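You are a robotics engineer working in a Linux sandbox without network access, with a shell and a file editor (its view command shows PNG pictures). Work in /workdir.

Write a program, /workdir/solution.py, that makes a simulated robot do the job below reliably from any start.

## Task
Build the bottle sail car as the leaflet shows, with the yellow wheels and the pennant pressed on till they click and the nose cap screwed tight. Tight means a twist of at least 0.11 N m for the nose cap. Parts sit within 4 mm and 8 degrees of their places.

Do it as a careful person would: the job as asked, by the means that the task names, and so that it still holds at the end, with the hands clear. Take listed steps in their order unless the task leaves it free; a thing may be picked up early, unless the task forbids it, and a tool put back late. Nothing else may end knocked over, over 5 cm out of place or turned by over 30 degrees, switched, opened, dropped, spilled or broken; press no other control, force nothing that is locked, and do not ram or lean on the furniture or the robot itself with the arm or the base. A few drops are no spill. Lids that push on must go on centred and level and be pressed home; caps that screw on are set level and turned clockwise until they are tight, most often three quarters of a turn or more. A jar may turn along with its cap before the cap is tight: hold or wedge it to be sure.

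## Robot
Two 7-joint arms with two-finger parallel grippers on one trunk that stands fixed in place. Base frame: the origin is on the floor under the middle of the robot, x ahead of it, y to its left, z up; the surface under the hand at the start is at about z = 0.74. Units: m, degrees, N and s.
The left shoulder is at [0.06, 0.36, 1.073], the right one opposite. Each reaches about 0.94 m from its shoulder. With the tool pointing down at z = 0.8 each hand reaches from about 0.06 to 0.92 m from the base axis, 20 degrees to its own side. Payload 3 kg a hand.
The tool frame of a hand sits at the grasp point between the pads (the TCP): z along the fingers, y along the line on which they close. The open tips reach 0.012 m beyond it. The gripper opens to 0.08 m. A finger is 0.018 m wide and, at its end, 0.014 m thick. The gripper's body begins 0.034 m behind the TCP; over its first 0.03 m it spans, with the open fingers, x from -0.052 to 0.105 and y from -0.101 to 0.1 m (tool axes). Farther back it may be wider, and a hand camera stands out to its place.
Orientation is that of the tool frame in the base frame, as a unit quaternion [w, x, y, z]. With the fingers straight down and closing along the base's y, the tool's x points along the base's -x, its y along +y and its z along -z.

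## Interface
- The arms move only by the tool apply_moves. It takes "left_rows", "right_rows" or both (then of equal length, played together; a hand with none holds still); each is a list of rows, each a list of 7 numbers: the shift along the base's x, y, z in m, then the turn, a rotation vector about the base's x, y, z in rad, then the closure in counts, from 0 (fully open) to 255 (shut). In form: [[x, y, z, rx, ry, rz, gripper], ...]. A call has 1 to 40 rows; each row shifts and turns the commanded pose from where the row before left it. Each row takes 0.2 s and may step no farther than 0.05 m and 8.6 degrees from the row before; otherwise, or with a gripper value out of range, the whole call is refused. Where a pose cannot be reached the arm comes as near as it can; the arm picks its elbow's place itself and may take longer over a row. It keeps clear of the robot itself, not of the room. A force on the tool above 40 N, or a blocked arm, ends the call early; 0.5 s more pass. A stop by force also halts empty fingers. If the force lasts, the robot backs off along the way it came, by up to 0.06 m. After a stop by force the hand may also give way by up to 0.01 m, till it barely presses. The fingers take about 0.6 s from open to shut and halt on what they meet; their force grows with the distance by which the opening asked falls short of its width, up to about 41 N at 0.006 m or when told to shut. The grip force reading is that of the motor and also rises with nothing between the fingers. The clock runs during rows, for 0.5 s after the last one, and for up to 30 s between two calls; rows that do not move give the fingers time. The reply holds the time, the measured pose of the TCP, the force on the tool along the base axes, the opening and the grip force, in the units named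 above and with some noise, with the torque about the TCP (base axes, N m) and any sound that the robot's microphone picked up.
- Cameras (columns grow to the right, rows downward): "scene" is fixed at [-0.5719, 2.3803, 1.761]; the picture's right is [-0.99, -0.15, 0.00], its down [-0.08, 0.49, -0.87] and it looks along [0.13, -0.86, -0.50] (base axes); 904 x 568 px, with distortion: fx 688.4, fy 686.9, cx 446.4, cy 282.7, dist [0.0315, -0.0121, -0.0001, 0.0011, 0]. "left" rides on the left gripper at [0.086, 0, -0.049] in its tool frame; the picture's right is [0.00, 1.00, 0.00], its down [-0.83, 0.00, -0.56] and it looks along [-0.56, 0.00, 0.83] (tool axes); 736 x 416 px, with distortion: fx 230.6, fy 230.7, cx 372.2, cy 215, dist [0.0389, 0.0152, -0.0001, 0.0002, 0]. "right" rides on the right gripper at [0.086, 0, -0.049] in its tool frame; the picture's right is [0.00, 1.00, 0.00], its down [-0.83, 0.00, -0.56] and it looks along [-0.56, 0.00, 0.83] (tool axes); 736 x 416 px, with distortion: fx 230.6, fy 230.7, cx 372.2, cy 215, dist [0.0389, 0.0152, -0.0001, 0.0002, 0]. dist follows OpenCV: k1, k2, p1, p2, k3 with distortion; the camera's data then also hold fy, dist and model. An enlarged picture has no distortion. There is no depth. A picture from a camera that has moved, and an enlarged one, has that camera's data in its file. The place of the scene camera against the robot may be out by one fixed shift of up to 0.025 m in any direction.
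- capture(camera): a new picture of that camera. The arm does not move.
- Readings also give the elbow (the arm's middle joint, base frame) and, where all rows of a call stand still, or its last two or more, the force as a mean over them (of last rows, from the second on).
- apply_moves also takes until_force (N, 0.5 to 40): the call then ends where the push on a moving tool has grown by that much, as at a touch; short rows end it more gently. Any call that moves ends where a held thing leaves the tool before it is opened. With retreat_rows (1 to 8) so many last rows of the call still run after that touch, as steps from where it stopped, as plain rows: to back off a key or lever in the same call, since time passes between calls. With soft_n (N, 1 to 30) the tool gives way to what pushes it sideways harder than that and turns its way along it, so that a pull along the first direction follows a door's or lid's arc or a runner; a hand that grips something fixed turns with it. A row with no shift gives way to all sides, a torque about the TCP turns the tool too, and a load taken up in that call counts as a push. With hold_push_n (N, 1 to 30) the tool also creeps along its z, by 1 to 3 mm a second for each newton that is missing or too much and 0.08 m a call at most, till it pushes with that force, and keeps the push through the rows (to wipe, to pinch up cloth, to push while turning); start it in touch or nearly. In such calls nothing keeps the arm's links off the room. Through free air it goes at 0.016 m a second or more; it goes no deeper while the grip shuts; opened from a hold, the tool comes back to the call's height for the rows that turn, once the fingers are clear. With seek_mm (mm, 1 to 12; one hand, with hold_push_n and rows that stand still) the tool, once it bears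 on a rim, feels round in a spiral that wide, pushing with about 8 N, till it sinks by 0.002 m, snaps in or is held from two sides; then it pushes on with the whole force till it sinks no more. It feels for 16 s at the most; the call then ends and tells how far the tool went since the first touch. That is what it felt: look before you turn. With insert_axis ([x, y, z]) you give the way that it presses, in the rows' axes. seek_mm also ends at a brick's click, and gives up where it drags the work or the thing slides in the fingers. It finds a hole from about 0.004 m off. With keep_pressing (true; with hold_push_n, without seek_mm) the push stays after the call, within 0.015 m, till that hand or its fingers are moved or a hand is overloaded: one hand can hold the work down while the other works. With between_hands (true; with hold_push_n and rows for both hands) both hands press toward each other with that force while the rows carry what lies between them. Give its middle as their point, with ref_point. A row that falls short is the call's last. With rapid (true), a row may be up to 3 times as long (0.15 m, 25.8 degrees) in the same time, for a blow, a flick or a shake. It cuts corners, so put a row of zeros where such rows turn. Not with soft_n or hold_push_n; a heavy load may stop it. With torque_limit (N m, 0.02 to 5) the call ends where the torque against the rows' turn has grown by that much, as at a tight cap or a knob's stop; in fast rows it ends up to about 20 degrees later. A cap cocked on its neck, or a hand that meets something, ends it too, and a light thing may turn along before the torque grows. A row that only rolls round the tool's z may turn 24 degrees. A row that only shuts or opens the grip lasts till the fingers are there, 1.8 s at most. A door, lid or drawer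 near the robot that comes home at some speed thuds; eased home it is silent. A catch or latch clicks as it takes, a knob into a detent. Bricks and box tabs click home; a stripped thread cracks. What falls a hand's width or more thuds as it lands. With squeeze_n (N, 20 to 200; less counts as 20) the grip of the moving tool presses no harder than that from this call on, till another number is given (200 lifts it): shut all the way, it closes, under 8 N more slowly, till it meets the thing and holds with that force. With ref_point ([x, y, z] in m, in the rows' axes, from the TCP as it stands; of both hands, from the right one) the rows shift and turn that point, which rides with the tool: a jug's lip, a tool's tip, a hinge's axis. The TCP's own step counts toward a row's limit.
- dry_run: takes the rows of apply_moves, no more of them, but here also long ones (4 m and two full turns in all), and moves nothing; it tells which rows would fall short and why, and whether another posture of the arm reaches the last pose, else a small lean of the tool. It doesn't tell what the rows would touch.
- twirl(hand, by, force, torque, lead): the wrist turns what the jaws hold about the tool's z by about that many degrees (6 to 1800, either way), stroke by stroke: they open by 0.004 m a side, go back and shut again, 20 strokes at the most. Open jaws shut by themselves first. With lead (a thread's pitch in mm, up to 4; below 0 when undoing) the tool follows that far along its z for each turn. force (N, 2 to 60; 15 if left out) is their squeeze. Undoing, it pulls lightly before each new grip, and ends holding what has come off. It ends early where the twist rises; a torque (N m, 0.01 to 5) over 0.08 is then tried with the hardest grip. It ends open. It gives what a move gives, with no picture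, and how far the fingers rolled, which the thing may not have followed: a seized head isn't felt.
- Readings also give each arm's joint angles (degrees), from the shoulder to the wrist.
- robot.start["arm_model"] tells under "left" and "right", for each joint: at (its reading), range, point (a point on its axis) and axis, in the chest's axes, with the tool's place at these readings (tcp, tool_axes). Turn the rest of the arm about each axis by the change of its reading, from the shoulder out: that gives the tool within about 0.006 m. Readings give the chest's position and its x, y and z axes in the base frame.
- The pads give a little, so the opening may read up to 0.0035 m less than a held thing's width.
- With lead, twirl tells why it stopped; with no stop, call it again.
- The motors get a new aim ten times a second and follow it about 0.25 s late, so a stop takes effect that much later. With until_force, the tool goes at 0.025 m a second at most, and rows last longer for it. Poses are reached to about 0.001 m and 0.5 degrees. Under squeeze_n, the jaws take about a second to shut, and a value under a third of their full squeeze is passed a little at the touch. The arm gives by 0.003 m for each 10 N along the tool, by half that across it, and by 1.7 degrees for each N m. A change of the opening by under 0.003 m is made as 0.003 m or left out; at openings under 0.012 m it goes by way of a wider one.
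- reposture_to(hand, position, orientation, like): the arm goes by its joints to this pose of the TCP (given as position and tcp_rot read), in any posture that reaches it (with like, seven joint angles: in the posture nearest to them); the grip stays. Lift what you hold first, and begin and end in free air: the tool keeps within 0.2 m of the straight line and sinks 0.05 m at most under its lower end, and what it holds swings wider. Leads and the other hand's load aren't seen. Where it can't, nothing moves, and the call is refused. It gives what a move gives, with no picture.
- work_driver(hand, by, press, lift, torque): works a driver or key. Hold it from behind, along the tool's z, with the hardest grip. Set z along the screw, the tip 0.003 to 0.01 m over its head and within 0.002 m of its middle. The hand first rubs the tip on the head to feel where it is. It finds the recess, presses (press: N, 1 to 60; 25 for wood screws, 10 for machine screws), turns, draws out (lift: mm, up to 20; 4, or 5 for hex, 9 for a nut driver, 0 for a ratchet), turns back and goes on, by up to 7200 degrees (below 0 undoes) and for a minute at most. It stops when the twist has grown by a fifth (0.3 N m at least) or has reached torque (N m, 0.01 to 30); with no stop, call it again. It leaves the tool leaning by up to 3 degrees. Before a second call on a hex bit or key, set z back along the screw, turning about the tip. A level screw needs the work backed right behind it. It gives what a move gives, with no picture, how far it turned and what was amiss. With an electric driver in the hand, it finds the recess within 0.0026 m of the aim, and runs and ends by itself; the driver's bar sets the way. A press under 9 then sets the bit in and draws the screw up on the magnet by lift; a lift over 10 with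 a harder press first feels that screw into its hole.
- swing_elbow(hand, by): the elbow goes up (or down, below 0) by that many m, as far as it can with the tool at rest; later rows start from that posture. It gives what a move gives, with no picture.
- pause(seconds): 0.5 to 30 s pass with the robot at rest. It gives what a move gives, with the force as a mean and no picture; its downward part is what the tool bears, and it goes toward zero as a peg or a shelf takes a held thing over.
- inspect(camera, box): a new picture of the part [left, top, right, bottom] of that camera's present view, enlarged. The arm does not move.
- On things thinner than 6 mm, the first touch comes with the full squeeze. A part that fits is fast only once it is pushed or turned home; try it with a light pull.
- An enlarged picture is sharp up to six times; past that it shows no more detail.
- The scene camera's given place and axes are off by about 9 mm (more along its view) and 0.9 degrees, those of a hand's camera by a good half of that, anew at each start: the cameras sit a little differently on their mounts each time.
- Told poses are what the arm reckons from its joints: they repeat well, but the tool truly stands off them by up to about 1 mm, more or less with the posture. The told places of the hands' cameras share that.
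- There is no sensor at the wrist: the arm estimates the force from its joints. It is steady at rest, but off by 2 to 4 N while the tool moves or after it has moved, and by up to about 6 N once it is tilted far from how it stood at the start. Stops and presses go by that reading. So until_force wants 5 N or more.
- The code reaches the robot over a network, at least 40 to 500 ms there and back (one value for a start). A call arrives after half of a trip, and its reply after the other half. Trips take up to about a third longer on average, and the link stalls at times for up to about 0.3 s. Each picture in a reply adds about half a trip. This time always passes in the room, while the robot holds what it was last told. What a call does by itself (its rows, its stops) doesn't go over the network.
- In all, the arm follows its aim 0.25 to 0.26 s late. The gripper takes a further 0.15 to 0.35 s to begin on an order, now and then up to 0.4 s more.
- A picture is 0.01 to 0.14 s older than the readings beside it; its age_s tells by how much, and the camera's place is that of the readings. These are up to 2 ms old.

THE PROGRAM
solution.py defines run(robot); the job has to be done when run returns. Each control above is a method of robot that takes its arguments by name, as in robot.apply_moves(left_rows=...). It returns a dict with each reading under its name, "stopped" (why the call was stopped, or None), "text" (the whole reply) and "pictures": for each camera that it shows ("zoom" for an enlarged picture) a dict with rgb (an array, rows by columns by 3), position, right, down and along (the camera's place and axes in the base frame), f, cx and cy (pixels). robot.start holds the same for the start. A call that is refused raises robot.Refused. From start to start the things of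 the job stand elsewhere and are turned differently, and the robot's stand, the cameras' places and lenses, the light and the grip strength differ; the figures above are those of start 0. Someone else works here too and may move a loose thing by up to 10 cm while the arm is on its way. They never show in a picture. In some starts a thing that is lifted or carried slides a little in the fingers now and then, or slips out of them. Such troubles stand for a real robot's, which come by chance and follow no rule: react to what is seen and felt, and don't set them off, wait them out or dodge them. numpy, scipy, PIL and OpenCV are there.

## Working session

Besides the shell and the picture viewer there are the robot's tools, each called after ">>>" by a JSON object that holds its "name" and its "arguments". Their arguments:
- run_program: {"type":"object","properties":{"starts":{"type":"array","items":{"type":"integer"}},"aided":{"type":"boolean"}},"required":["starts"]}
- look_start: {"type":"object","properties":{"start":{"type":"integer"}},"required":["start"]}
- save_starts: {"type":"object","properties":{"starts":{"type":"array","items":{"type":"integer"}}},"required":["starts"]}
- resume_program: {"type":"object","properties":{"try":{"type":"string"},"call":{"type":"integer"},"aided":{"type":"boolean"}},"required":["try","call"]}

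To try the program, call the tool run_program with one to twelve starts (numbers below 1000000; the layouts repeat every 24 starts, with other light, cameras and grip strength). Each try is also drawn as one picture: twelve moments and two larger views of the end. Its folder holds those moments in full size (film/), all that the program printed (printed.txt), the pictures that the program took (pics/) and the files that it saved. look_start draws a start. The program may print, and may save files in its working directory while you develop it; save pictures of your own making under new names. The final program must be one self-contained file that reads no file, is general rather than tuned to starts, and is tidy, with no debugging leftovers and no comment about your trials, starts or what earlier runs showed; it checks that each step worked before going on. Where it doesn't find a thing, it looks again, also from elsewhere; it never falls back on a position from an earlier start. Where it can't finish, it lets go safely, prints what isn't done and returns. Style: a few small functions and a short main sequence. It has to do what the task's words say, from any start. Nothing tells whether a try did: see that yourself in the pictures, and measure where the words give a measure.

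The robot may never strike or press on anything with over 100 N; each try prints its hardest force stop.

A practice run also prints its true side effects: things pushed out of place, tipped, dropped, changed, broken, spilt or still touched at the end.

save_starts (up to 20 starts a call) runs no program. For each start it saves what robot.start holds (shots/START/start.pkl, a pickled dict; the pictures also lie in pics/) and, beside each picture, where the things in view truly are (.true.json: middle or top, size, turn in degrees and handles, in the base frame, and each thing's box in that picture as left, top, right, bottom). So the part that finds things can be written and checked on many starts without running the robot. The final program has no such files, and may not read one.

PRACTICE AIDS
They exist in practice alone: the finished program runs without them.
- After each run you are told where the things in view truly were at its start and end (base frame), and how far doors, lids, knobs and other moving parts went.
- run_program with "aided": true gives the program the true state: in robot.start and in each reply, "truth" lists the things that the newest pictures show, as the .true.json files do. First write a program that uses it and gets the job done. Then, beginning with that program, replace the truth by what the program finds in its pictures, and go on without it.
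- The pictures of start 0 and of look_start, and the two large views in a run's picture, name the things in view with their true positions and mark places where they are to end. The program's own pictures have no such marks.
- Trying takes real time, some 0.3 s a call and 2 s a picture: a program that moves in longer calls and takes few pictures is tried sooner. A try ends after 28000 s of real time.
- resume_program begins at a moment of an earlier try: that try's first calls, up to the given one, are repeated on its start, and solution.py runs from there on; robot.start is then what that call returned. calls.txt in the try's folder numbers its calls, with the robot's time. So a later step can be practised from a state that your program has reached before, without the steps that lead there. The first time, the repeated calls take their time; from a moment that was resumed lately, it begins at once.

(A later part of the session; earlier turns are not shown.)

```bash
cd /workdir && cat src/a_geometry.py src/b_parts.py
```

```text
"""Builds the bottle sail car of the leaflet with two arms.

Lengths are in mm and angles in degrees; a pose is a 4 x 4 matrix. Every part has a
model made of convex solids. The models are fitted to the hand cameras' pictures to
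find the parts, and they are what the arms keep clear of.
"""
import collections
import functools
import itertools

import cv2
import numpy as np
from scipy.spatial import ConvexHull, cKDTree
from scipy.spatial.transform import Rotation


class Trouble(Exception):
    """A step did not go as planned."""


# ---------------------------------------------------------------- poses

def shift(x=0.0, y=0.0, z=0.0):
    pose = np.eye(4)
    pose[:3, 3] = x, y, z
    return pose


def screw(motion):
    """The pose made of a shift (first three numbers) and a rotation vector (last three)."""
    pose = shift(*motion[:3])
    pose[:3, :3] = cv2.Rodrigues(np.radians(np.array(motion[3:], float)))[0]
    return pose


def turn(x=0.0, y=0.0, z=0.0):
    return screw([0, 0, 0, x, y, z])


def inv(pose):
    return np.linalg.inv(pose)


def place_of(pose):
    return pose[..., :3, 3]


def moved(pose, points):
    return np.asarray(points, float) @ pose[:3, :3].T + pose[:3, 3]


def unit(vector):
    return np.asarray(vector, float) / np.linalg.norm(vector)


def step_between(start, end):
    """The shift and the rotation vector, in base axes, that lead from one pose to another."""
    rotation = Rotation.from_matrix(end[:3, :3] @ start[:3, :3].T).as_rotvec(degrees=True)
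    return np.r_[place_of(end) - place_of(start), rotation]


def gap_between(start, end):
    """How far apart two poses are: distance and angle."""
    return np.linalg.norm(step_between(start, end).reshape(2, 3), axis=1)


def stepped(pose, step):
    return shift(*place_of(pose)) @ screw(step) @ shift(*-place_of(pose)) @ pose


def line(start, end, length=45.0, angle=8.0):
    """Evenly spaced poses after start, up to end."""
    count = max(1, int(np.ceil(max(gap_between(start, end) / (length, angle)))))
    return [stepped(start, step_between(start, end) * (i + 1) / count) for i in range(count)]


def swung(pose, axis, direction, pivot=None):
    """The pose turned the shortest way, so that its own axis points along a direction."""
    rotation = Rotation.align_vectors([direction], [pose[:3, :3] @ axis])[0]
    about = shift(*(place_of(pose) if pivot is None else pivot))
    return about @ turn(*rotation.as_rotvec(degrees=True)) @ inv(about) @ pose


def heading(vector):
    return np.degrees(np.arctan2(vector[1], vector[0]))


def angle_between(a, b):
    return np.degrees(np.arccos(np.clip(unit(a) @ unit(b), -1, 1)))


X, Y, Z = np.eye(3)
DOWN = turn(y=180)


# ---------------------------------------------------------------- shapes

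class Solid:
    """A convex body of one colour."""

    def __init__(self, corners, colour=None, pose=np.eye(4)):
        self.corners, self.colour = moved(pose, corners), colour
        self.hull = ConvexHull(self.corners)
        self.planes = np.unique(self.hull.equations.round(5), axis=0)

    def skin(self, spacing):
        """Points spread over the surface."""
        points = []
        for a, b, c in self.corners[self.hull.simplices]:
            n = int(max(np.linalg.norm([b - a, c - a, c - b], axis=1)) / spacing) + 1
            i, j = np.triu_indices(n + 1)
            points.append(a + np.outer(i / n, b - a) + np.outer((j - i) / n, c - a))
        points = np.vstack(points)
        return points[np.unique((points / spacing).round(), axis=0, return_index=True)[1]]

    def distance(self, points):
        """How far the points lie outside (never more than they truly do)."""
        return (points @ self.planes[:, :3].T + self.planes[:, 3]).max(axis=-1)

    def hides(self, eye, points):
        """Which of the points lie behind this solid, seen from the eye."""
        at_eye = self.planes[:, :3] @ eye + self.planes[:, 3] + 0.2
        slope = (points - eye) @ self.planes[:, :3].T + 1e-9
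        crossing = -at_eye / slope
        enters = np.where(slope < 0, crossing, 0).max(axis=1)
        return enters < np.where(slope > 0, crossing, 1).min(axis=1).clip(max=1)


def box(xs, ys, zs, colour=None, pose=np.eye(4)):
    return Solid(list(itertools.product(xs, ys, zs)), colour, pose)


def slab(outline, zs, colour=None, pose=np.eye(4)):
    return Solid([(x, y, z) for x, y in outline for z in zs], colour, pose)


def lathe(profile, colour=None, pose=np.eye(4), sides=32):
    """A body turned about z from a profile of (radius, z) pairs."""
    angles = np.linspace(0, 2 * np.pi, sides, endpoint=False)
    return Solid([(r * np.cos(a), r * np.sin(a), z) for r, z in profile for a in angles], colour, pose)


def rod(radius, z0, z1, colour=None, pose=np.eye(4), sides=32):
    return lathe([(radius, z0), (radius, z1)], colour, pose, sides)


# ---------------------------------------------------------------- parts

TABLE = 740.0
UPRIGHT = turn(x=90)


class Kind:
    """What is known of a part in advance, in its own frame.

    shape    its solids; colour is the one it is looked for by
    stops    the directions that may point up when it is set down
    falls    those that may point up besides when it has fallen
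    pinches  where it can be gripped: middle, direction of closing, width
    stand    the direction that points up in its holder on a parts board
    holder   the solids of that holder
    spins    whether it is round about its z
    """

    def __init__(self, name, colour, shape, stops, falls=(), pinches=(), stand=None, holder=None, spins=False):
        self.name, self.colour, self.shape = name, colour, shape
        self.stops, self.rests = stops, [(up, 0.8 if rank else 1) for rank, up in enumerate(
            [stand] * bool(holder) + stops + list(falls))]
        self.pinches, self.stand, self.spins = pinches, stand, spins
        self.holder = holder and Kind(name + " holder", None, holder, [])
        self.corners = np.vstack([solid.corners for solid in shape])
        self.spot = np.vstack([solid.corners for solid in shape if solid.colour == colour]).mean(axis=0)
        self.middle = (self.corners.min(axis=0) + self.corners.max(axis=0)) / 2
        self.radius = np.linalg.norm(self.corners - self.middle, axis=1).max()
        self.skin = np.vstack([solid.skin(max(2.5, self.radius / 22)) for solid in shape])

    def resting(self, up, yaw, place):
        """The pose in which it rests with its middle above a place."""
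        pose = turn(z=yaw) @ swung(np.eye(4), up, Z)
        return shift(*(place - np.r_[moved(pose, self.middle)[:2], moved(pose, self.corners)[:, 2].min()])) @ pose


def chassis_shape():
    deck = [(x, side * y) for x, y in ((-100, 15.8), (-84, 27.8), (99.8, 27.8)) for side in (-1, 1)]
    shape = [slab(deck, (5.2, 10), "teal"),
             box((38, 60), (-11, 11), (10, 36.1), "wood"), rod(4, 36.1, 36.2, "dark", shift(49)),
             box((68, 99), (-8, 8), (10, 22.1), "wood"), box((73.3, 93.7), (-2.2, 2.2), (22.1, 22.2), "dark")]
    for x, side in itertools.product((-34, 14), (-1, 1)):
        shape.append(box((x - 7.8, x + 7.8), (22.7 * side, 27.7 * side), (10, 35.8), "wood"))
    return shape + [rod(6.2, -30, 30, "bright", shift(x) @ UPRIGHT, 16) for x in (-66, 66)]


def sail_shape():
    stripes = [slab([(6.4, z), (69 - 0.72 * z, z), (55.3 - 0.72 * z, z + 19), (6.4, z + 19)], (-1, 1), colour, UPRIGHT)
               for z, colour in ((4, "pink"), (23, "white"), (42, "pink"), (61, "white"))]
    return stripes + [rod(6.6, 0, 92, "white"), rod(4.3, 92, 92.1, "dark")]


def lid(radius, height, colour, filling="wood", wall=1.5):
    """A bottle cap, with the edge of its top, and its underside."""
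    return [lathe([(radius, 0), (radius, height - 1), (radius - 1, height)], colour),
            rod(radius - 1, height, height + 0.1, "crease"), rod(radius - wall, -0.1, 0, filling)]


POCKET = [box((15, 21), (-19, 19), (-6, 18))]
CHASSIS = Kind("chassis", "teal", chassis_shape(), [Z], [Y, -Y, -Z],
               [((49, 0, 27), X, 22), ((49, 0, 27), Y, 22), ((-34, 0, 27), Y, 56), ((14, 0, 27), Y, 56),
                ((-10, 25, 28), X, 64), ((-10, -25, 28), X, 64)])
AXLE = Kind("axle", "red", lid(21, 12, "red") + [lathe([(3, 0), (3, -71), (1.8, -72)], "wood", sides=16)],
            [(-1, 0, 0.26), -Z], [], [((0, 0, 6), Y, 42)],
            stand=-X, holder=POCKET + [box((-2, 21), (-13, 13), (-59, -51))], spins=True)
WHEEL = Kind("yellow wheel", "yellow", lid(21, 12, "yellow") + [rod(3.6, -0.2, 0, "dark")],
             [Z, -Z, -X], [], [((0, 0, 6), Y, 42)], stand=-X, holder=POCKET, spins=True)
BOTTLE = Kind("bottle", "orange",
              [rod(22, 8, 87.5, "orange"), lathe([(18, 0), (21.5, 4), (21.5, 8)]),
               lathe([(22.1, 87.5), (21, 93), (12.5, 106)], "white"),
               rod(16.5, 106, 108, "bright"), rod(12.7, 108, 125, "bright")],
              [Z, -X], [], [((0, 0, 120), Y, 26), ((0, 0, 47), Y, 44)], spins=True)
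CAP = Kind("cap", "blue", lid(16.2, 13, "blue", "dark", 3),
           [Z, -X], [-Z], [((0, 0, 7), Y, 32), ((0, 0, 11), Y, 32)], spins=True)
FIN = Kind("fin", "yellow",
           [slab([(-13.3, 0), (16, 0), (30.3, 38), (14.7, 38)], (-2, 2), "yellow", UPRIGHT),
            box((-9.8, 9.8), (-2, 2), (-12, 0), "yellow")],
           [Y, -Y], [], [((17, 0, 26), Y, 4), ((11, 0, 19), (0.88, 0, -0.47), 25)],
           stand=Z, holder=[box((-17.5, 17.5), (-9, 9), (-12, 0)), box((-126, -112), (-10, 6), (-12, -3))])
MAST = Kind("mast", "red", [rod(3.8, 0, 60, "wood", sides=16), rod(7.3, 59, 66.5, "red"),
                            lathe([(3.8, 65.5), (3.8, 174), (3, 175)], "wood", sides=16)],
            [(-1, 0, 0.03)], [(-1, 0, -0.06)], [((0, 0, 160), Y, 7.6), ((0, 0, 90), Y, 7.6)],
            stand=Z, holder=[rod(17, 0, 26, sides=8)], spins=True)
SAIL = Kind("sail", "pink", sail_shape(), [(-0.09, 1, 0), (-0.09, -1, 0)], [],
            [((0, 0, 80), Y, 13), ((0, 0, 90), X, 13)], stand=Z, holder=[rod(4, 0, 26, sides=8)])
PENNANT = Kind("pennant", "purple",
               [lathe([(8, 0), (8, 15), (5, 18)], "purple"), rod(2, 18, 40, "wood", sides=16),
                slab([(2.3, 23.2), (34, 31.3), (2.3, 39.2)], (-1, 1), "purple", UPRIGHT)],
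               [(-0.2, 1, 0), (-0.2, -1, 0), Z], [X],
               [((0, 0, 8), closing, 16) for closing in ((1, 0.2, 0), (1, -0.2, 0), Y)])
BOARD = Kind("parts board", "wood", [box((-125, 125), (-120, 120), (0, 9), "wood")], [Z])
BOARD.skin = BOARD.skin[(np.abs(BOARD.skin[:, :2]) > (124, 119)).any(axis=1)]  # its top counts as floor
LEAFLET = Kind("leaflet", "paper",
               [slab([(-10, 0), (10, 0), (146, 272), (126, 272)], (-222, 222), "paper", UPRIGHT)], [Z])
KIT = [BOARD, BOARD, CHASSIS, BOTTLE, SAIL, AXLE, AXLE, MAST, FIN, WHEEL, WHEEL, CAP, PENNANT]


def pointing(place, towards, tilt, camera_over=True):
    """A tool pose that leans out of the vertical towards a heading."""
    return shift(*place) @ turn(z=towards) @ turn(y=-tilt) @ DOWN @ turn(z=180 * camera_over)


# A seat is where a part belongs: its pose on a base part, and how far it slides to get there. The tool that
# brings it and the one that holds the base are given in the chassis' frame: x aft, y to the yellow side, z up.
Seat = collections.namedtuple("Seat", "kind base pose stroke side tool hold", defaults=(None, None, None))
BY_POSTS = pointing((-10, 30, 33), -90, 40)
SEATS = {
    **{f"{end} axle": Seat(AXLE, "chassis", shift(x, -30.5) @ turn(x=90), 72,
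                           "left", pointing((x, -42, 5), 90, 35), BY_POSTS)
       for end, x in (("front", -66), ("rear", 66))},
    **{f"{end} wheel": Seat(WHEEL, f"{end} axle", shift(z=-62) @ turn(x=180), 10,
                            "right", pointing((x, 44, 4), -90, 55), pointing((x, -44, 4), 90, 55))
       for end, x in (("rear", 66), ("front", -66))},
    "bottle": Seat(BOTTLE, "chassis", shift(37, 0, 32) @ turn(y=-90), 26),
    "cap": Seat(CAP, "bottle", shift(z=114), 11,
                "left", pointing((-92, 0, 36), 0, 55), pointing((-9, 0, 35), 180, 25, False)),
    "fin": Seat(FIN, "chassis", shift(83.5, 0, 22), 12),
    "mast": Seat(MAST, "chassis", shift(49, 0, 10), 26),
    "sail": Seat(SAIL, "mast", shift(z=66.5), 108.5),
    "pennant": Seat(PENNANT, "mast", shift(z=162), 13)}
AXLES, WHEELS = list(SEATS)[:2], list(SEATS)[2:4]


class Thing:
    """A part in the room. It may ride on a carrier: a hand or another part."""

    def __init__(self, kind, pose):
        self.kind, self.carrier, self.offset = kind, None, pose

    @property
    def pose(self):
        return self.offset if self.carrier is None else self.carrier.pose @ self.offset

    @pose.setter
    def pose(self, pose):
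        self.offset = pose if self.carrier is None else inv(self.carrier.pose) @ pose

    @property
    def middle(self):
        return moved(self.pose, self.kind.middle)

    @property
    def corners(self):
        return moved(self.pose, self.kind.corners)

    def ride(self, carrier):
        pose = self.pose
        self.carrier = carrier
        self.pose = pose

    def rides(self, carrier):
        return self.carrier is carrier or isinstance(self.carrier, Thing) and self.carrier.rides(carrier)

    @property
    def skin(self):
        return moved(self.pose, self.kind.skin)

    def bodies(self):
        return [(solid, self.pose) for solid in self.kind.shape]
```

```bash
cd /workdir && cat src/c_vision.py src/d_arms.py
```

```text
# ---------------------------------------------------------------- seeing

# colour: hue, the hue's half range, least and greatest saturation
COLOURS = {"teal": (184, 20, 0.3, 2), "wood": (36, 17, 0.2, 0.62), "paper": (0, 999, -1, 0.17), "red": (0, 13, 0.4, 2),
           "yellow": (48, 9, 0.56, 2), "pink": (338, 14, 0.35, 2), "purple": (272, 22, 0.25, 2),
           "orange": (22, 9, 0.6, 2), "blue": (216, 15, 0.32, 2), "white": (0, 999, -1, 0.17)}
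TABLE_TINT = np.array([0.475, 0.5, 0.54])


def likeness(rgb, colour):
    """How well pixels match a colour, from 0 to 1. "dark" and "bright" are judged along each row."""
    hue, saturation, value = cv2.split(cv2.cvtColor(rgb, cv2.COLOR_RGB2HSV))
    if colour in ("dark", "bright"):
        low, high = value.min(axis=1, keepdims=True), value.max(axis=1, keepdims=True)
        return (high - value if colour == "dark" else value - low) / (high - low + 0.03)
    if colour not in COLOURS:
        return np.full_like(value, 0.5)
    middle, half, least, greatest = COLOURS[colour]
    margins = [(half - np.abs((hue - middle + 180) % 360 - 180)) / 6, (saturation - least) / 0.1,
               (greatest - saturation) / 0.1, (value - 0.62) / 0.1 if colour == "paper" else (value - 0.07) / 0.04]
    return np.prod(np.clip(np.add(margins, 0.5), 0, 1), axis=0)


class View:
    """A picture without distortion, its camera, and the solids that may block the view."""

    def __init__(self, picture, mount=np.eye(4), gains=np.ones(3), blockers=()):
        self.rgb = (picture["rgb"] * gains / 255).astype(np.float32)
        self.told = shift(*1000 * np.array(picture["position"]))
        self.told[:3, :3] = Rotation.from_matrix(
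            np.c_[picture["right"], picture["down"], picture["along"]]).as_matrix()
        self.camera = self.mounted = self.told @ mount
        self.f, self.centre = picture["f"], np.array([picture["cx"], picture["cy"]])
        self.blockers = list(blockers)
        self.masks = {}

    def pixels(self, points):
        local = moved(inv(self.camera), points)
        return self.f * local[..., :2] / local[..., 2:].clip(min=5) + self.centre

    def scale(self, points):
        """Pixels to the mm at these points."""
        return self.f / moved(inv(self.camera), points)[..., 2].clip(min=5)

    def ray(self, pixel):
        return self.camera[:3, :3] @ np.r_[(np.array(pixel) - self.centre) / self.f, 1]

    def at_height(self, pixel, z):
        eye, ray = place_of(self.camera), self.ray(pixel)
        return eye + ray * (z - eye[2]) / min(ray[2], -1e-3)

    def within(self, pixels, border=0):
        return ((pixels > border) & (pixels < np.array(self.rgb.shape[1::-1]) - 1 - border)).all(axis=-1)

    def mask(self, colour):
        if colour not in self.masks:
            self.masks[colour] = likeness(self.rgb, colour)
        return self.masks[colour]

    def sample(self, image, points):
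        return cv2.remap(image, self.pixels(points).astype(np.float32), None, cv2.INTER_LINEAR)

    def paint(self, bodies, shrink, colour=None):
        """A shrunk picture that is 1 where the bodies would show, or where they would show a colour."""
        canvas = np.zeros(np.array(self.rgb.shape[:2]) // shrink, np.float32)
        shapes = [(moved(pose, solid.corners), solid.colour) for solid, pose in bodies if solid.colour != "crease"]
        for corners, own in sorted(shapes, key=lambda s: -np.linalg.norm(s[0].mean(axis=0) - place_of(self.camera))):
            hull = cv2.convexHull((16 * ((self.pixels(corners) + 0.5) / shrink - 0.5)).astype(np.int32))
            cv2.fillConvexPoly(canvas, hull, float(colour in (None, own)), shift=4)
        return canvas

    def hidden(self, points, bodies):
        """Which of the points lie behind one of the bodies, given as (solid, pose)."""
        hidden = np.zeros(len(points), bool)
        pixels = self.pixels(points)
        for solid, pose in bodies:
            spread = self.pixels(moved(pose, solid.corners))
            near = ((pixels > spread.min(axis=0)) & (pixels < spread.max(axis=0))).all(axis=1) & ~hidden
            if near.any():
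                back = inv(pose)
                hidden[near] = solid.hides(moved(back, place_of(self.camera)), moved(back, points[near]))
        return hidden


def outline(view, solid, pose):
    """Points on a solid's outline in a view (in its own frame), and the outward normals there."""
    pixels = view.pixels(moved(pose, solid.corners))
    ring = cv2.convexHull(pixels.astype(np.float32), returnPoints=False)[:, 0]
    ring = np.r_[ring, ring[0]]
    sides = np.diff(pixels[ring], axis=0)
    lengths = np.linalg.norm(sides, axis=1) + 1e-9
    ends = np.cumsum(lengths)
    along = np.linspace(0, ends[-1], int(np.clip(ends[-1] / 5, 12, 200)), endpoint=False) + 0.01
    side = np.searchsorted(ends, along).clip(max=len(ends) - 1)
    rest = ((ends[side] - along) / lengths[side])[:, None]
    points = solid.corners[ring[side]] * rest + solid.corners[ring[side + 1]] * (1 - rest)
    return points, sides[side][:, ::-1] * (1, -1) / lengths[side, None]


def find_edges(view, pixels, normals, colour, reach):
    """The likeliest edge of that colour along each normal, within reach pixels: offset and strength."""
    stride = max(1.0, reach / 24)
    offsets = np.arange(-int(reach / stride) - 4, int(reach / stride) + 5) * stride
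    grid = pixels[:, None] + offsets[:, None] * normals[:, None]
    tangents = normals[:, None, ::-1] * (1, -1)
    rows = sum(cv2.remap(view.rgb, (grid + k * tangents).astype(np.float32), None, cv2.INTER_LINEAR,
                         borderMode=cv2.BORDER_REPLICATE) for k in (-1.5, 0, 1.5)) / 3
    like, tone = likeness(rows, colour), np.sqrt(rows)
    slope = np.linalg.norm(tone[:, 5:-3] - tone[:, 3:-5], axis=2)
    inside = np.maximum(like[:, :-8], like[:, 2:-6])
    outside = np.minimum(like[:, 8:], like[:, 6:-2])
    strength = slope / (slope + 0.06) * (0.12 + inside) * (1.2 - outside) / 1.34
    if colour == "orange":  # the stars on the label have edges too
        strength *= 1 - 0.8 * np.maximum.accumulate(like[:, :7:-1], axis=1)[:, ::-1]
    peaks = (slope[:, 1:-1] >= slope[:, :-2]) & (slope[:, 1:-1] >= slope[:, 2:])
    offsets = offsets[5:-5]
    best = (strength[:, 1:-1] * peaks * np.exp(-0.7 * (offsets / reach) ** 2)).argmax(axis=1)
    index = np.arange(len(best))
    before, peak, after = (slope[index, best + k] for k in range(3))
    fraction = np.clip(0.5 * (after - before) / (2 * peak - before - after + 1e-6), -0.5, 0.5)
    return offsets[best] + fraction * stride, strength[index, best + 1] * peaks[index, best]


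class Match:
    """The visible outline of a thing in a view, paired with the edges found within reach (mm) of it."""

    def __init__(self, view, thing, reach, bodies):
        solids, pose = [solid for solid in thing.kind.shape if solid.colour], thing.pose
        points, normals = zip(*(outline(view, solid, pose) for solid in solids))
        colours = np.repeat([solid.colour for solid in solids], [len(p) for p in points])
        points, normals = np.vstack(points), np.vstack(normals)
        world = moved(pose, points)
        seen = view.within(view.pixels(world), 6)
        if seen.any():
            seen[seen] = ~view.hidden(world[seen], view.blockers + bodies)
        self.view, self.thing = view, thing
        self.points, self.normals, self.colours = points[seen], normals[seen], colours[seen]
        self.scale = float(np.median(view.scale(world)))
        pixels = view.pixels(world[seen])
        self.offsets, self.strengths = np.zeros((2, len(pixels)))
        for colour in set(self.colours):
            some = self.colours == colour
            self.offsets[some], self.strengths[some] = find_edges(
                view, pixels[some], self.normals[some], colour, max(3.0, reach * self.scale))
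        self.found = pixels + self.offsets[:, None] * self.normals
        self.slack = max(0.5, 0.2 * self.scale, 0.3 * reach * self.scale)
        self.weights = 120 * self.strengths / max(len(pixels), 60)

    def misses(self):
        """How far the outline now lies from the edges, in units of the slack."""
        away = self.view.pixels(moved(self.thing.pose, self.points)) - self.found
        return (away * self.normals).sum(axis=1) / self.slack

    def support(self):
        """How much of the outline lies right on an edge, strong edges counting most."""
        near = np.exp(-(self.offsets / self.slack) ** 2 / 4)
        return (self.strengths ** 0.5 * near).sum() / max(len(near), 60)

    def hits(self):
        """For each point of the outline, in the thing's main colour if that shows: does it lie on an edge?"""
        on_edge = (np.abs(self.offsets) < max(1.2, 0.6 * self.scale)) & (self.strengths > 0.2)
        main = self.colours == self.thing.kind.colour
        return on_edge[main] if main.sum() >= 12 else on_edge


def agreement(view, thing, scene):
    """The share of a thing's outline that lies on edges in a view; None if too little of it is in sight."""
    hits = Match(view, thing, 1, [body for each in {thing, *scene} for body in each.bodies()]).hits()
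    return hits.mean() if len(hits) >= 10 else None


def robust_step(misses, slopes, weights, guess):
    """The change of a guess that cuts the misses most; far ones count for little and the guess is kept small."""
    step = np.zeros_like(guess)
    for softness in np.geomspace(9, 1, 15):
        trust = slopes.T * weights / (1 + (misses + slopes @ step) ** 2 / softness)
        step = -np.linalg.solve(trust @ slopes + np.eye(len(guess)), trust @ misses + guess)
    return step


def fit(doubts, views, scene, reaches, loose, play):
    """Moves things to where they fit the views best. Tells the support, and for each thing its share of hits.

    doubts gives for each thing a frame, and by how much it may be off along and about that frame's axes.
    Edges are sought within each of the reaches in turn; a later search has to do clearly better to count.
    The cameras of the loose views may all be off by one same motion, of about the size of play.
    """
    starts = [(thing.offset, thing.offset @ inv(thing.pose) @ about, size) for thing, (about, size) in doubts.items()]

    def misses(guess, matches=()):
        motions = guess.reshape(-1, 6)
        for thing, (offset, about, size), motion in zip(doubts, starts, motions):
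            thing.offset = about @ screw(motion * size) @ inv(about) @ offset
        for view in loose:
            view.camera = view.mounted @ screw(motions[-1] * play)
        return np.concatenate([[]] + [match.misses() for match in matches])

    def search(reach):
        guess = np.zeros(6 * (len(doubts) + bool(loose)))
        for share in (1, 1, 0.6, 0.35, 0.2, 0.1, 0):
            misses(guess)
            bodies = [body for thing in {*scene, *doubts} for body in thing.bodies()]
            matches = [Match(view, thing, max(1.0, reach * share), bodies) for view in views for thing in doubts]
            if share:
                now, weights = misses(guess, matches), np.concatenate([match.weights for match in matches])
                slopes = np.array([misses(guess + nudge, matches) - now for nudge in 0.01 * np.eye(len(guess))]).T
                guess = guess + robust_step(now, slopes / 0.01, weights, guess)
        return sum(match.support() for match in matches), guess, matches

    best = search(reaches[0])
    for reach in reaches[1:]:
        support, *rest = search(reach)
        if support > 1.08 * best[0]:
            best = support, *rest
    misses(best[1])
    hits = [np.concatenate([match.hits() for match in best[2] if match.thing is thing]) for thing in doubts]
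    return best[0], [each.sum() / max(len(each), 15) for each in hits]


# ---------------------------------------------------------------- arms

class Kinematics:
    """An arm's joints, for many postures at once."""
    EASY = np.array([15.0, 15, 5, 110, 0, 55, -45])

    def __init__(self, model, chest):
        self.zero = np.array(model["at"])
        self.low, self.high = np.array(model["range"]).T
        self.low[3] = 30
        self.points = moved(chest, 1000 * np.array(model["point"]))
        self.axes = np.array([unit(chest[:3, :3] @ axis) for axis in model["axis"]])
        tool = shift(*1000 * np.array(model["tcp"]))
        tool[:3, :3] = Rotation.from_matrix(np.array(model["tool_axes"]).T).as_matrix()
        self.tool = chest @ tool

    def forward(self, postures):
        """The tool poses, and every joint's point and axis."""
        chain = np.tile(np.eye(4), (len(postures), 1, 1))
        points, axes = [], []
        for angle, point, axis in zip(np.radians(postures - self.zero).T, self.points, self.axes):
            points.append(chain[:, :3, :3] @ point + place_of(chain))
            axes.append(chain[:, :3, :3] @ axis)
            cross = np.zeros((4, 4))
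            cross[:3, :3] = np.cross(np.eye(3), axis)
            cross[:3, 3] = np.cross(point, axis)
            chain = chain @ (np.eye(4) + np.sin(angle)[:, None, None] * cross
                             + (1 - np.cos(angle))[:, None, None] * (cross @ cross))
        return chain @ self.tool, np.stack(points, axis=1), np.stack(axes, axis=1)

    def solve(self, goals, near=None):
        """Postures for tool poses, and the strain of each: infinite where it can't be reached.

        With near, the postures are those that the arm comes to from there.
        """
        goals = np.reshape(goals, (-1, 4, 4))
        postures = np.tile(self.EASY if near is None else near, (len(goals), 1))
        if near is None:
            own = self.forward(postures[:1])[0][0, :3, :3].T @ goals[:, :3, :3]
            sense = np.sign(self.axes[6] @ self.tool[:3, 2])
            postures[:, 6] += sense * np.degrees(np.arctan2(own[:, 1, 0] - own[:, 0, 1], own[:, 0, 0] + own[:, 1, 1]))
        for iteration in range(22):
            tools, points, axes = self.forward(postures)
            twist = Rotation.from_matrix(goals[:, :3, :3] @ tools[:, :3, :3].transpose(0, 2, 1)).as_rotvec()
            error = np.hstack([(place_of(goals) - place_of(tools)) / 300, twist])[..., None]
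            rates = np.concatenate([np.cross(axes, place_of(tools)[:, None] - points) / 300, axes], axis=2)
            back = rates @ np.linalg.inv(rates.transpose(0, 2, 1) @ rates + 0.004 * np.eye(6))
            ease = np.radians((self.EASY - postures) * (0, 0, 0.3, 0, 0.15, 0, 0) * (iteration < 14))[..., None]
            change = np.degrees(ease + back @ (error - rates.transpose(0, 2, 1) @ ease))[..., 0]
            postures += change / np.maximum(1, np.abs(change).max(axis=1, keepdims=True) / 25)
            postures[:, :6] = postures[:, :6].clip(self.low[:6], self.high[:6])
        if near is None:
            postures[:, 6] = (postures[:, 6] - self.EASY[6] + 180) % 360 + self.EASY[6] - 180
        room = np.minimum(postures - self.low, self.high - postures)
        strain = (np.clip(1 - room / 40, 0, 1) ** 2).sum(axis=1) + 0.3 * (postures[:, 4] / 90) ** 2
        reached = (np.linalg.norm(error[..., 0], axis=1) < 0.005) & (room.min(axis=1) > 7)
        return postures, np.where(reached, strain, np.inf)


LENS = shift(86, 0, -49) @ turn(y=-34.2) @ turn(z=90)
UNTRUED, TRUED = np.array([[6, 6, 12, 0.7, 0.7, 0.7], [2, 2, 2, 0.25, 0.25, 0.25]])  # how far a camera may be off
HAND_BODY = [box((-22, 22), (-104, 104), (-107, -33)), box((-56, -20), (-21, 21), (-82, -40)),
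             box((20, 110), (-16, 16), (-84, -43)), rod(52, -260, -107, sides=8)]


@functools.lru_cache(None)
def fingers(width):
    """The fingers' solids at an opening, in the tool frame."""
    tip, shank = ((0, 12), (13, 12), (0, -8), (15, -8)), ((1, -8), (15, -8), (10, -34), (27, -34))
    return [Solid([(x, side * (width / 2 + y), z) for x in (-9, 9) for y, z in profile])
            for profile in (tip, shank) for side in (-1, 1)]


class Hand:
    """One arm with its gripper and its camera."""

    def __init__(self, cell, side):
        self.cell, self.side = cell, side
        chest = shift(*1000 * np.array(cell.reply["chest position"]))
        self.arm = Kinematics(cell.robot.start["arm_model"][side], chest)
        self.closure, self.gains, self.way_back = 0, np.ones(3), None
        self.mount, self.play = np.eye(4), UNTRUED
        self.read()

    def read(self):
        reply, side = self.cell.reply, self.side
        self.pose = shift(*1000 * np.array(reply[side + "_position"]))
        self.pose[:3, :3] = Rotation.from_quat(np.roll(reply[side + "_tcp_rot"], -1)).as_matrix()
        self.posture = np.array(reply[side + "_joint angles"])
        self.width = 1000 * reply[side + "_width"]
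        self.force, self.torque = np.array(reply[side + "_ft_force"]), np.array(reply[side + "_torque"])

    @property
    def other(self):
        return next(hand for hand in self.cell.hands if hand is not self)

    @property
    def load(self):
        return [thing for thing in self.cell.things if thing.rides(self)]

    @property
    def eye(self):
        return place_of(self.pose @ LENS)

    def sees(self, point):
        x, y, z = moved(inv(self.pose @ LENS), point)
        return abs(x) < 1.45 * z and abs(y) < 0.82 * z

    def follow(self, poses, **options):
        """Moves through poses, one to a row. Returns why it was stopped, if it was."""
        poses = [self.pose] + list(poses)
        rows = [[*map(float, step_between(a, b) * np.repeat([1e-3, np.pi / 180], 3)), self.closure]
                for a, b in zip(poses, poses[1:])]
        for first in range(0, len(rows), 40):
            self.cell.call("apply_moves", **{self.side + "_rows": rows[first:first + 40]}, **options)
            if self.cell.reply["stopped"]:
                return self.cell.reply["stopped"]
        return None

    def go(self, goal, length=20.0, angle=5.0, **options):
        return self.follow(line(self.pose, goal, length, angle), **options)

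    def set_jaws(self, width, **options):
        self.closure = int(np.clip(round(255 * (1 - width / 80)), 0, 255))
        self.follow([self.pose], **options)

    def view(self, points=None, margin=12):
        """A picture of all that the camera sees, or an enlarged one of some points with a margin round them."""
        size = np.array([736, 416])
        window = np.r_[0, 0, size]
        if points is not None:
            local = moved(inv(self.pose @ LENS @ self.mount), np.atleast_2d(points))
            local = np.vstack([local + margin * step for step in (X, -X, Y, -Y)])
            flat = local[:, :2] / local[:, 2:].clip(min=10)
            pixels = (230 * flat * (1 + 0.04 * (flat ** 2).sum(axis=1, keepdims=True)) + size / 2).clip(0, size)
            half = size / 2 * max(1 / 6, *np.ptp(pixels, axis=0) / size)
            middle = ((pixels.min(axis=0) + pixels.max(axis=0)) / 2).clip(half, size - half)
            window = np.r_[middle - half, middle + half]
        picture = self.cell.robot.inspect(camera=self.side, box=[int(round(n)) for n in window])["pictures"]["zoom"]
        blockers = [(solid, hand.pose) for hand in self.cell.hands for solid in fingers(round(hand.width))]
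        return View(picture, self.mount, self.gains, blockers + [(solid, self.other.pose) for solid in HAND_BODY])


class Cell:
    """The robot and the things that it knows of."""

    def __init__(self, robot):
        self.robot, self.reply = robot, robot.start
        self.things, self.lost = [], [Thing(kind, np.eye(4)) for kind in KIT]
        self.built = {"chassis": self.lost[KIT.index(CHASSIS)]}
        self.table, self.table_half, self.clicks, self.ready = np.eye(4), 2000.0, 0, False
        self.hands = self.left, self.right = Hand(self, "left"), Hand(self, "right")

    def call(self, control, **arguments):
        try:
            self.reply = getattr(self.robot, control)(**arguments)
        except self.robot.Refused as refusal:
            raise Trouble(f"the robot refused a move: {refusal}") from refusal
        self.clicks += "click" in self.reply["text"]
        for hand in self.hands:
            hand.read()

    @property
    def car(self):
        return self.built["chassis"]

    def seat_pose(self, seat):
        return self.built[seat.base].pose @ seat.pose

    def group(self, thing):
        """A thing and all that rides on it."""
        return [thing] + [other for other in self.built.values() if other.rides(thing)]

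    def lose(self, thing):
        self.things = [other for other in self.things if other not in self.group(thing)]
        self.lost.append(thing)

    def all(self, kind):
        return [thing for thing in self.things if thing.kind is kind]

    def floor(self, points, margin=2):
        """The height of the table or the parts board under points; the boards count a margin wider."""
        heights = np.full(np.shape(points)[:-1], TABLE)
        for board in self.all(BOARD):
            heights[(np.abs(moved(inv(board.pose), points)[..., :2]) - margin < (125, 120)).all(axis=-1)] = TABLE + 9
        return heights

    def inset(self, points):
        """How far points lie within the table's near edge, and within its ends."""
        local = moved(inv(self.table), points)
        return local[..., 0], self.table_half - np.abs(local[..., 1])
```

```bash
cd /workdir && cat src/e_planning.py src/f_measuring.py
```

```text
# ---------------------------------------------------------------- planning

MIDDLE = np.array([600.0, 0.0])  # where both hands reach best
OPENING = 18  # how much wider than a thing the jaws are when they come to it
LOOKOUTS = [(440, 380, 1080, -20), (440, 380, 1080, 0), (480, 170, 1090, 0), (620, 440, 1090, -50), (760, 400, 1120, -90)]
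STROKE = 40  # how far the cap can be turned at a time above the deck


def arm_balls(arm, postures):
    """The middles of balls, 62 mm in radius, that cover the wrist and the forearm."""
    _, points, axes = arm.forward(np.atleast_2d(postures))
    elbow, wrist = points[:, 3], points[:, 5]
    return np.stack([wrist + 55 * axes[:, 5], wrist - 55 * axes[:, 5]]
                    + [wrist + share * (elbow - wrist) for share in (0.25, 0.5, 0.75)], axis=1)


class Room:
    """Tells how far a hand, at some opening and with some load, would be from everything else."""

    def __init__(self, hand, width, load=(), ignore=(), extra=(), alone=False):
        self.hand, other = hand, hand.other
        ignore = [*hand.load, *ignore, *(other.load if alone else ())]
        things = [thing for thing in hand.cell.things if thing not in ignore] + list(extra)
        self.points = np.vstack([np.zeros(3)] + [thing.skin for thing in things])
        self.balls = np.zeros((1, 3))
        if not alone:
            self.points = np.vstack([self.points, moved(other.pose, hand_skin(round(other.width)))])
            self.balls = arm_balls(other.arm, other.posture)[0]
        solids = fingers(round(width)) + HAND_BODY
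        solids += [box(*np.c_[thing.kind.corners.min(axis=0), thing.kind.corners.max(axis=0)],
                       pose=inv(hand.pose) @ thing.pose) for thing in load]
        self.corners = np.vstack([solid.corners for solid in solids])
        self.planes = np.vstack([solid.planes for solid in solids])
        self.firsts = np.cumsum([0] + [len(solid.planes) for solid in solids[:-1]])
        self.tree = cKDTree(self.points)

    def at(self, tool, posture):
        corners, balls = moved(tool, self.corners), arm_balls(self.hand.arm, posture)[0]
        cell = self.hand.cell
        gap = min((corners[:, 2] - cell.floor(corners)).min(), balls[:, 2].min() - TABLE - 62,
                  cell.inset(corners)[1].min() - 10, cell.inset(balls)[1].min() - 72,
                  self.tree.query(balls, distance_upper_bound=120)[0].min() - 62,
                  np.linalg.norm(balls[:, None] - self.balls, axis=2).min() - 124)
        near = ((self.points > corners.min(axis=0) - 30) & (self.points < corners.max(axis=0) + 30)).all(axis=1)
        if gap > 0 and near.any():
            points = moved(inv(tool), self.points[near])
            heights = self.planes[:, :3] @ points.T + self.planes[:, 3:]
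            gap = min(gap, min(solid.max(axis=0).min() for solid in np.split(heights, self.firsts[1:])))
        return min(gap, 30.0)


@functools.lru_cache(None)
def hand_skin(width):
    return np.vstack([solid.skin(7) for solid in fingers(width) + HAND_BODY])


def joint_path(hand, start, posture, goal, goal_posture):
    """Tool poses, a row apart, that take the joints evenly from one posture to another."""
    tools = hand.arm.forward(np.linspace(posture, goal_posture, 80))[0]
    slips = np.linspace(step_between(tools[0], start), step_between(tools[-1], goal), 80)
    path = [start]
    for tool in map(stepped, tools, slips):
        if max(gap_between(path[-1], tool) / (32, 6.3)) > 1:
            path += line(path[-1], tool, 48, 8.4)
    return path[1:] + line(path[-1], goal)


def route(hand, goal):
    """A clear way to a pose: straight if it is near, else by the joints and as high as need be."""
    room = Room(hand, hand.width, hand.load)
    ends = [hand.pose, goal]
    postures, strains = hand.arm.solve(ends)
    if np.isinf(strains[1]):
        return None
    gaps = np.array([room.at(hand.pose, hand.posture), room.at(goal, postures[1])]) - 1
    for height in (0, 30, 80, 150, 230, 320):
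        level = min(place_of(end)[2] for end in ends) + height
        tops = [shift(z=max(0, level - place_of(end)[2])) @ end for end in ends]
        postures, strains = hand.arm.solve(tops)
        postures[0] = hand.arm.solve(tops[0], hand.posture)[0][0]
        if np.isinf(strains[1]):
            continue
        path = line(ends[0], tops[0], 30) + joint_path(hand, tops[0], postures[0], tops[1], postures[1])
        path += line(tops[1], goal, 30)
        checks = np.array([pose for a, b in zip(path, path[1:]) for pose in line(a, b, 20)])
        aways = np.linalg.norm(checks[:, None, :2, 3] - np.array(ends)[:, :2, 3], axis=2)
        margins = (gaps + 0.15 * (aways - 20).clip(0)).min(axis=1).clip(max=22)
        if all(room.at(*check) >= margin for *check, margin in zip(checks, hand.arm.solve(checks)[0], margins)):
            return path
    return None


def travel(hand, goal):
    path = route(hand, goal)
    if path is None:
        raise Trouble(f"the {hand.side} hand has no clear way")
    stop = hand.follow(path + [goal] * 2)
    if stop or max(gap_between(hand.pose, goal) / (4, 2)) > 1:
        raise Trouble(f"the {hand.side} hand did not arrive: {stop}")


def park(hand, lookout=LOOKOUTS[0]):
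    """Takes a hand out of the way, to where its camera overlooks the table."""
    x, y, z, towards = lookout
    outward = 1 if hand.side == "left" else -1
    goal = pointing((x, y * outward, z), towards * outward, 10, camera_over=False)
    if max(gap_between(hand.pose, goal)) > 4:
        travel(hand, goal)


def vantages(hand, point, distance, avoid=(), elevations=(30, 45, 65), targets=()):
    """Poses from which the camera sees a point, the best first: unblocked and unlike the eyes to avoid."""
    tools = []
    for azimuth, elevation, off_axis in itertools.product(range(0, 360, 20), elevations, (10, 30, 50)):
        frame = shift(*point) @ turn(z=azimuth) @ turn(y=elevation - 90 + off_axis) @ DOWN
        tools.append(frame @ turn(y=-off_axis) @ shift(z=-distance) @ turn(y=off_axis) @ shift(*-place_of(LENS)))
    postures, costs = hand.arm.solve(tools)
    eyes = place_of(np.array(tools) @ LENS)
    costs += np.abs(postures - hand.posture).max(axis=1) / 400
    for eye in avoid:
        costs += 2 * ((eyes - point) @ unit(eye - point) / distance) ** 2
    bodies = [body for thing in hand.cell.things if thing not in targets for body in thing.bodies()]
    bodies += [(solid, hand.other.pose) for solid in fingers(round(hand.other.width)) + HAND_BODY]
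    marks = point + 8 * np.vstack([np.eye(3), -np.eye(3)[:2]])
    room = Room(hand, hand.width, hand.load)
    usable = [i for i in np.argsort(costs)[:60] if costs[i] < np.inf and room.at(tools[i], postures[i]) > 20]
    for i in usable:
        costs[i] += 3 * np.any([solid.hides(moved(inv(pose), eyes[i]), moved(inv(pose), marks))
                                for solid, pose in bodies], axis=0).mean()
    return [tools[i] for i in sorted(usable, key=costs.__getitem__)]


def take_vantage(hand, point, distance, **wishes):
    """Brings the camera to a place from where it sees a point. Tells whether there was one."""
    for tool in vantages(hand, point, distance, **wishes)[:4]:
        if route(hand, tool):
            travel(hand, tool)
            return True
    return False


Grip = collections.namedtuple("Grip", "tool width cost")
Plan = collections.namedtuple("Plan", "cost hand width start end pose", defaults=(None,) * 5)


@functools.lru_cache(None)
def grips(kind):
    """The ways to hold a part with nothing but the pads touching it: the tool's pose in the part's frame."""
    ways = [Grip(shift(*middle) @ swung(np.eye(4), Y, closing) @ turn(y=tilt) @ turn(z=flip) @ shift(aside, 0, -back),
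                 width, 0.04 * (back + abs(aside)) + 0.1 * rank)
            for rank, (middle, closing, width) in enumerate(kind.pinches) for tilt in range(0, 360, 10)
            for flip in ((0,) if kind.spins else (0, 180))
            for aside, back in ((0, 0), (0, 4), (0, 8), (3, 2), (-3, 2), (6, 7), (-6, 7))]
    return [grip for grip in ways if all(solid.distance(moved(inv(grip.tool), kind.skin)).min() > 1.4
                                         for solid in fingers(grip.width + 4) + HAND_BODY)]


def alike_poses(kind, pose):
    """The poses in which a part would look and sit the same."""
    if not kind.spins:
        return np.array([pose])
    level = heading(pose[2, :2]) if abs(pose[2, 2]) < 0.99 else 0
    return np.array([pose @ turn(z=level + spin) for spin in range(0, 360, 15)])


class Reach:
    """What it costs to have a hand on a thing at some pose, for each of the thing's grips.

    There the jaws are wider than the thing by opening, and the tool is near the pose like, if that is given.
    The empty hand comes and goes along its fingers, the thing along way. The car may by then be in car_pose.
    """

    def __init__(self, hand, thing, pose, opening=OPENING, like=None, way=Z, car_pose=None):
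        self.hand, self.pose, self.way = hand, pose, way
        self.grips = [Grip(inv(thing.offset), round(hand.width), 0)] if thing.carrier is hand else grips(thing.kind)
        car = [] if car_pose is None else list(hand.cell.built.values())
        extra = [Thing(thing.kind, pose)] + [Thing(each.kind, car_pose @ inv(car[0].pose) @ each.pose) for each in car]
        self.tools = alike_poses(thing.kind, pose)[None] @ np.array([grip.tool for grip in self.grips])[:, None]
        tilts = np.degrees(np.arccos(-self.tools[..., 2, 2].clip(-1, 1)))
        usable = tilts < 65
        if like is not None:
            usable &= np.linalg.norm(place_of(self.tools) - place_of(like), axis=2) < 12
            usable &= (self.tools[..., :3, :3] * like[:3, :3]).sum(axis=(2, 3)) > 1 + 2 * np.cos(np.radians(12))
        self.costs, self.postures = np.full(tilts.shape, np.inf), np.zeros((*tilts.shape, 7))
        if usable.any():
            self.postures[usable], self.costs[usable] = hand.arm.solve(self.tools[usable])
        self.costs += 0.3 * (tilts / 45) ** 2 + 2 * self.tools[..., 2, 1] ** 2
        self.least = self.costs.min(axis=1)
        self.room = functools.lru_cache(None)(lambda width: Room(
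            hand, min(80, width + opening), ignore=[thing] + car, extra=extra, alone=True))
        self.best = functools.lru_cache(None)(self.best)

    def best(self, index):
        """The cost of a grip with the room round it taken into account, and the tool's pose for it."""
        best, room = (np.inf, None), self.room(self.grips[index].width)
        for spin in np.argsort(self.costs[index]):
            cost, tool, posture = self.costs[index, spin], self.tools[index, spin], self.postures[index, spin]
            if cost >= best[0]:
                break
            gap = room.at(tool, posture)
            cost += 0.25 * max(0, 4 - gap)
            ways = (shift(*out * way) @ tool for way in (self.way, -tool[:3, 2]) for out in (10, 25, 45))
            if gap > 0.8 and cost < best[0] and all(room.at(pose, posture) > 0.8 for pose in ways):
                best = cost, tool
        return best


def plan_grip(start, end):
    """The cheapest grip that serves at both reaches."""
    own = np.array([grip.cost for grip in start.grips])
    bounds, best = own + start.least + end.least, Plan(np.inf)
    for index in np.argsort(bounds):
        if bounds[index] >= best.cost:
            break
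        if start.best(index)[0] < np.inf:
            (first, pick), (second, place) = start.best(index), end.best(index)
            if own[index] + first + second < best.cost:
                best = Plan(own[index] + first + second, start.hand, start.grips[index].width, pick, place, end.pose)
    return best


def cheapest(plans):
    return min(plans, key=lambda plan: plan.cost, default=Plan(np.inf))


def group_points(cell, thing):
    """Points on a thing and on all that rides on it, in its own frame."""
    return moved(inv(thing.pose), np.vstack([np.r_[each.corners, each.skin] for each in cell.group(thing)]))


def settled(cell, thing, pose):
    """The pose that a thing takes, with all that rides on it, when it is set on the table like this."""
    points = group_points(cell, thing)
    if len(points) > len(thing.kind.corners) + len(thing.kind.skin):
        planes = ConvexHull(points).equations
        depths = -(planes[:, :3] @ thing.kind.middle + planes[:, 3]) / (planes[:, :3] @ -pose[2, :3]).clip(min=1e-6)
        pose = swung(pose, planes[depths.argmin(), :3], -Z)
    return shift(z=cell.floor(moved(pose, thing.kind.middle)) - moved(pose, points)[:, 2].min()) @ pose


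def footing(cell, feet, others):
    """How much room there is round footprints (the last axis but one) before other points or the table's rim."""
    feet = np.concatenate([feet[..., :2], 0 * feet[..., :1]], axis=-1)
    gaps = cKDTree(others * (1, 1, 0)).query(feet, distance_upper_bound=150)[0]
    return np.min([gaps, *cell.inset(feet)], axis=0).min(axis=-1)


def free_spot(cell, thing, up, yaw, near=MIDDLE, keep_out=np.zeros((0, 3))):
    """Where a thing can rest, turned so, with room round it: a cost and the pose."""
    pose = turn(z=yaw) @ swung(np.eye(4), up, Z) @ shift(*-thing.kind.middle)
    points = moved(pose, group_points(cell, thing))
    foot, height = np.unique((points[:, :2] / 12).round(), axis=0) * 12, np.ptp(points[:, 2])
    others = np.vstack([other.skin for other in cell.things if other is not thing and not other.rides(thing)]
                       + [keep_out[keep_out[:, 2] < TABLE + height + 40]])
    places = np.array(list(itertools.product(range(440, 840, 15), range(-600, 700, 15))), float)
    places = places[np.linalg.norm(places - near, axis=1) < 450]
    gaps, wanted = footing(cell, places[:, None] + foot, others), 45 + height / 2
    costs = np.linalg.norm(places - near, axis=1) / 250 + 1.5 * (1 - gaps / wanted).clip(0)
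    costs[gaps < 14] = np.inf
    return costs.min(), settled(cell, thing, shift(*places[costs.argmin()]) @ pose)


def stops_for(cell, thing, ups, **wishes):
    """Free spots for a thing, in each way that it can rest and be turned, the best first."""
    stops = [free_spot(cell, thing, up, yaw, **wishes) for up in ups
             for yaw in ((0,) if thing.kind.spins and abs(up[2]) == 1 else range(0, 360, 30))]
    return sorted(stops, key=lambda stop: stop[0])


def plan_regrip(cell, thing, starts, ends):
    """Where to set a thing down on the way, so that it can be taken anew with a grip that suits one of the ends."""
    best = Plan(np.inf)
    for cost, pose in stops_for(cell, thing, thing.kind.stops):
        if cost >= best.cost:
            break
        there = functools.lru_cache(None)(lambda hand: Reach(hand, thing, pose))
        cost += cheapest(plan_grip(there(end.hand), end) for end in ends).cost
        if cost < best.cost:
            plan = cheapest(plan_grip(start, there(start.hand)) for start in starts)
            best = cheapest([best, plan._replace(cost=plan.cost + cost)])
    return best


def work_tools(cell, seats):
    """The hands' poses at the car while some seats are filled, in the chassis' frame."""
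    tools = []
    for seat in seats:
        hand = getattr(cell, seat.side)
        pose = seat.pose if seat.base == "chassis" else SEATS[seat.base].pose @ seat.pose
        motions = [np.eye(4), shift(z=seat.stroke + 15)]
        if seat.kind is CAP:
            motions += [turn(z=STROKE / 2), turn(z=-STROKE / 2)]
        tools += [(hand, pose @ motion @ inv(pose) @ seat.tool) for motion in motions] + [(hand.other, seat.hold)]
    return tools


def plan_work_place(cell, seats, yaw):
    """Where the car is to stand while some seats are filled, the room taken up there, and the loose parts in it."""
    tools, car = work_tools(cell, seats), cell.group(cell.car)
    loose = [thing for thing in cell.things if thing.kind in (BOTTLE, CAP, PENNANT) and thing not in car]
    body = box((-100, 100), (-44, 44), (-21, 36)).skin(12)
    area = np.vstack([body] + [moved(tool, hand_skin(50)) for _, tool in tools])
    present = shift(*place_of(cell.car.pose)[:2], TABLE + 21) @ turn(z=heading(cell.car.pose[:3, 0]))
    poses = np.array([shift(x, y, TABLE + 21) @ turn(z=yaw + extra) for x in range(520, 800, 20)
                      for y in range(-160, 200, 20) for extra in range(-30, 31, 15)] + [present])
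    gaps = footing(cell, np.array([moved(pose, body[body[:, 2] < -20]) for pose in poses]),
                   np.vstack([thing.skin for thing in cell.things if thing not in loose + car]))
    usable = (gaps > 10) & (cell.floor(place_of(poses)) == TABLE)
    poses, tree = poses[usable], cKDTree(area)
    solved = [hand.arm.solve(poses @ tool) for hand, tool in tools]
    in_way = [[thing for thing in loose if tree.query(moved(inv(pose), thing.corners[::3]), distance_upper_bound=40)[0]
               .min() < 5 + thing.kind.radius / 3] for pose in poses]
    costs = (1 - gaps[usable] / 30).clip(0) + 2 * np.mean([strains for _, strains in solved], axis=0)
    costs += 0.4 * np.array([len(things) for things in in_way]) + 0.8 * (poses != present).any(axis=(1, 2))
    rooms = {hand: Room(hand, 60, ignore=loose + car, alone=True) for hand in cell.hands}
    best = np.inf, None
    for i in np.argsort(costs):
        if costs[i] >= best[0]:
            break
        gap = min(rooms[hand].at(poses[i] @ tool, postures[i]) for (hand, tool), (postures, _) in zip(tools, solved))
        if gap > 2:
            best = min(best, (costs[i] + max(0, 1 - gap / 8), i))
    if best[1] is None:
        raise Trouble("there is no place to work on the car")
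    return poses[best[1]], moved(poses[best[1]], area), in_way[best[1]]


# ---------------------------------------------------------------- measuring

FLAT, RESTING, LEANING = np.array([[10, 10, 0.03, 0.02, 0.02, 10], [8, 8, 1, 0.7, 0.7, 10], [8, 8, 5, 10, 10, 10]])
PLAY = {AXLE: [0.25, 0.25, 3, 0.3, 0.3, 0], BOTTLE: [0.5, 0.5, 2, 0.5, 0.5, 0], MAST: [0.2, 0.2, 0.5, 1, 1, 0]}


def family(thing):
    """A thing and the parts that it rides on."""
    return [thing] + (family(thing.carrier) if isinstance(thing.carrier, Thing) else [])


def doubt(thing):
    """A frame, and how far a thing may be off along and about its axes."""
    if thing.carrier is None:
        return shift(*thing.middle), RESTING
    if isinstance(thing.carrier, Hand):
        return thing.carrier.pose, np.array([4, 1, 4, 2, 6, 2])
    return thing.pose, np.array(PLAY.get(thing.kind, [0.3, 0.3, 1, 0.5, 0.5, 1]))


def measure(hands, things, points=None, needed=1):
    """Fits things to a new picture from each of the hands. So many of them as are needed have to be found."""
    views = [hand.view(things[0].corners if points is None else points) for hand in hands]
    _, scores = fit({thing: doubt(thing) for thing in things}, views, hands[0].cell.things, (2, 5, 12), views[1:],
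                    hands[-1].play)
    for thing, score in zip(things[:needed], scores):
        if score < 0.4:
            raise Trouble(f"the {thing.kind.name} is not where it was")


def calibrate(hand, distances, elevations):
    """Finds how the camera sits on the hand, from several views of the chassis."""
    cell, car, views = hand.cell, hand.cell.car, []
    for distance in distances:
        eyes = [place_of(view.camera) for view in views]
        if take_vantage(hand, car.middle, distance, avoid=eyes, elevations=elevations, targets=[car]):
            views.append(hand.view(car.corners, 10 + 2 * hand.play[2]))
            car.pose = settled(cell, car, swung(car.pose, Z, Z))
            fit({car: (shift(*car.middle), FLAT)}, views, cell.things, (4, 12, 30), views, UNTRUED)
            if (agreement(views[-1], car, cell.things) or 0) < 0.45:
                raise Trouble("the chassis is not where it was")
    if len(views) < len(distances) - 1:
        raise Trouble(f"the {hand.side} camera finds no view of the chassis")
    hand.mount, hand.play = inv(views[0].told) @ views[0].camera, TRUED
    park(hand)


def misfit(thing, pose):
    """How far a thing is from a pose: distance and angle, leaving aside any spin that doesn't show."""
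    return gap_between(thing.pose, spun_like(thing.kind, pose, thing.pose))


def spun_like(kind, pose, model):
    """A pose that is as good as the given one and turned as nearly as can be like the model."""
    if not kind.spins:
        return pose
    turned = swung(model, Z, pose[:3, 2])
    return shift(*place_of(pose) - place_of(turned)) @ turned


def tool_for(thing, pose, near):
    """The tool's pose, near a given one, that brings a held thing into a pose."""
    return spun_like(thing.kind, pose, near @ thing.offset) @ inv(thing.offset)
```

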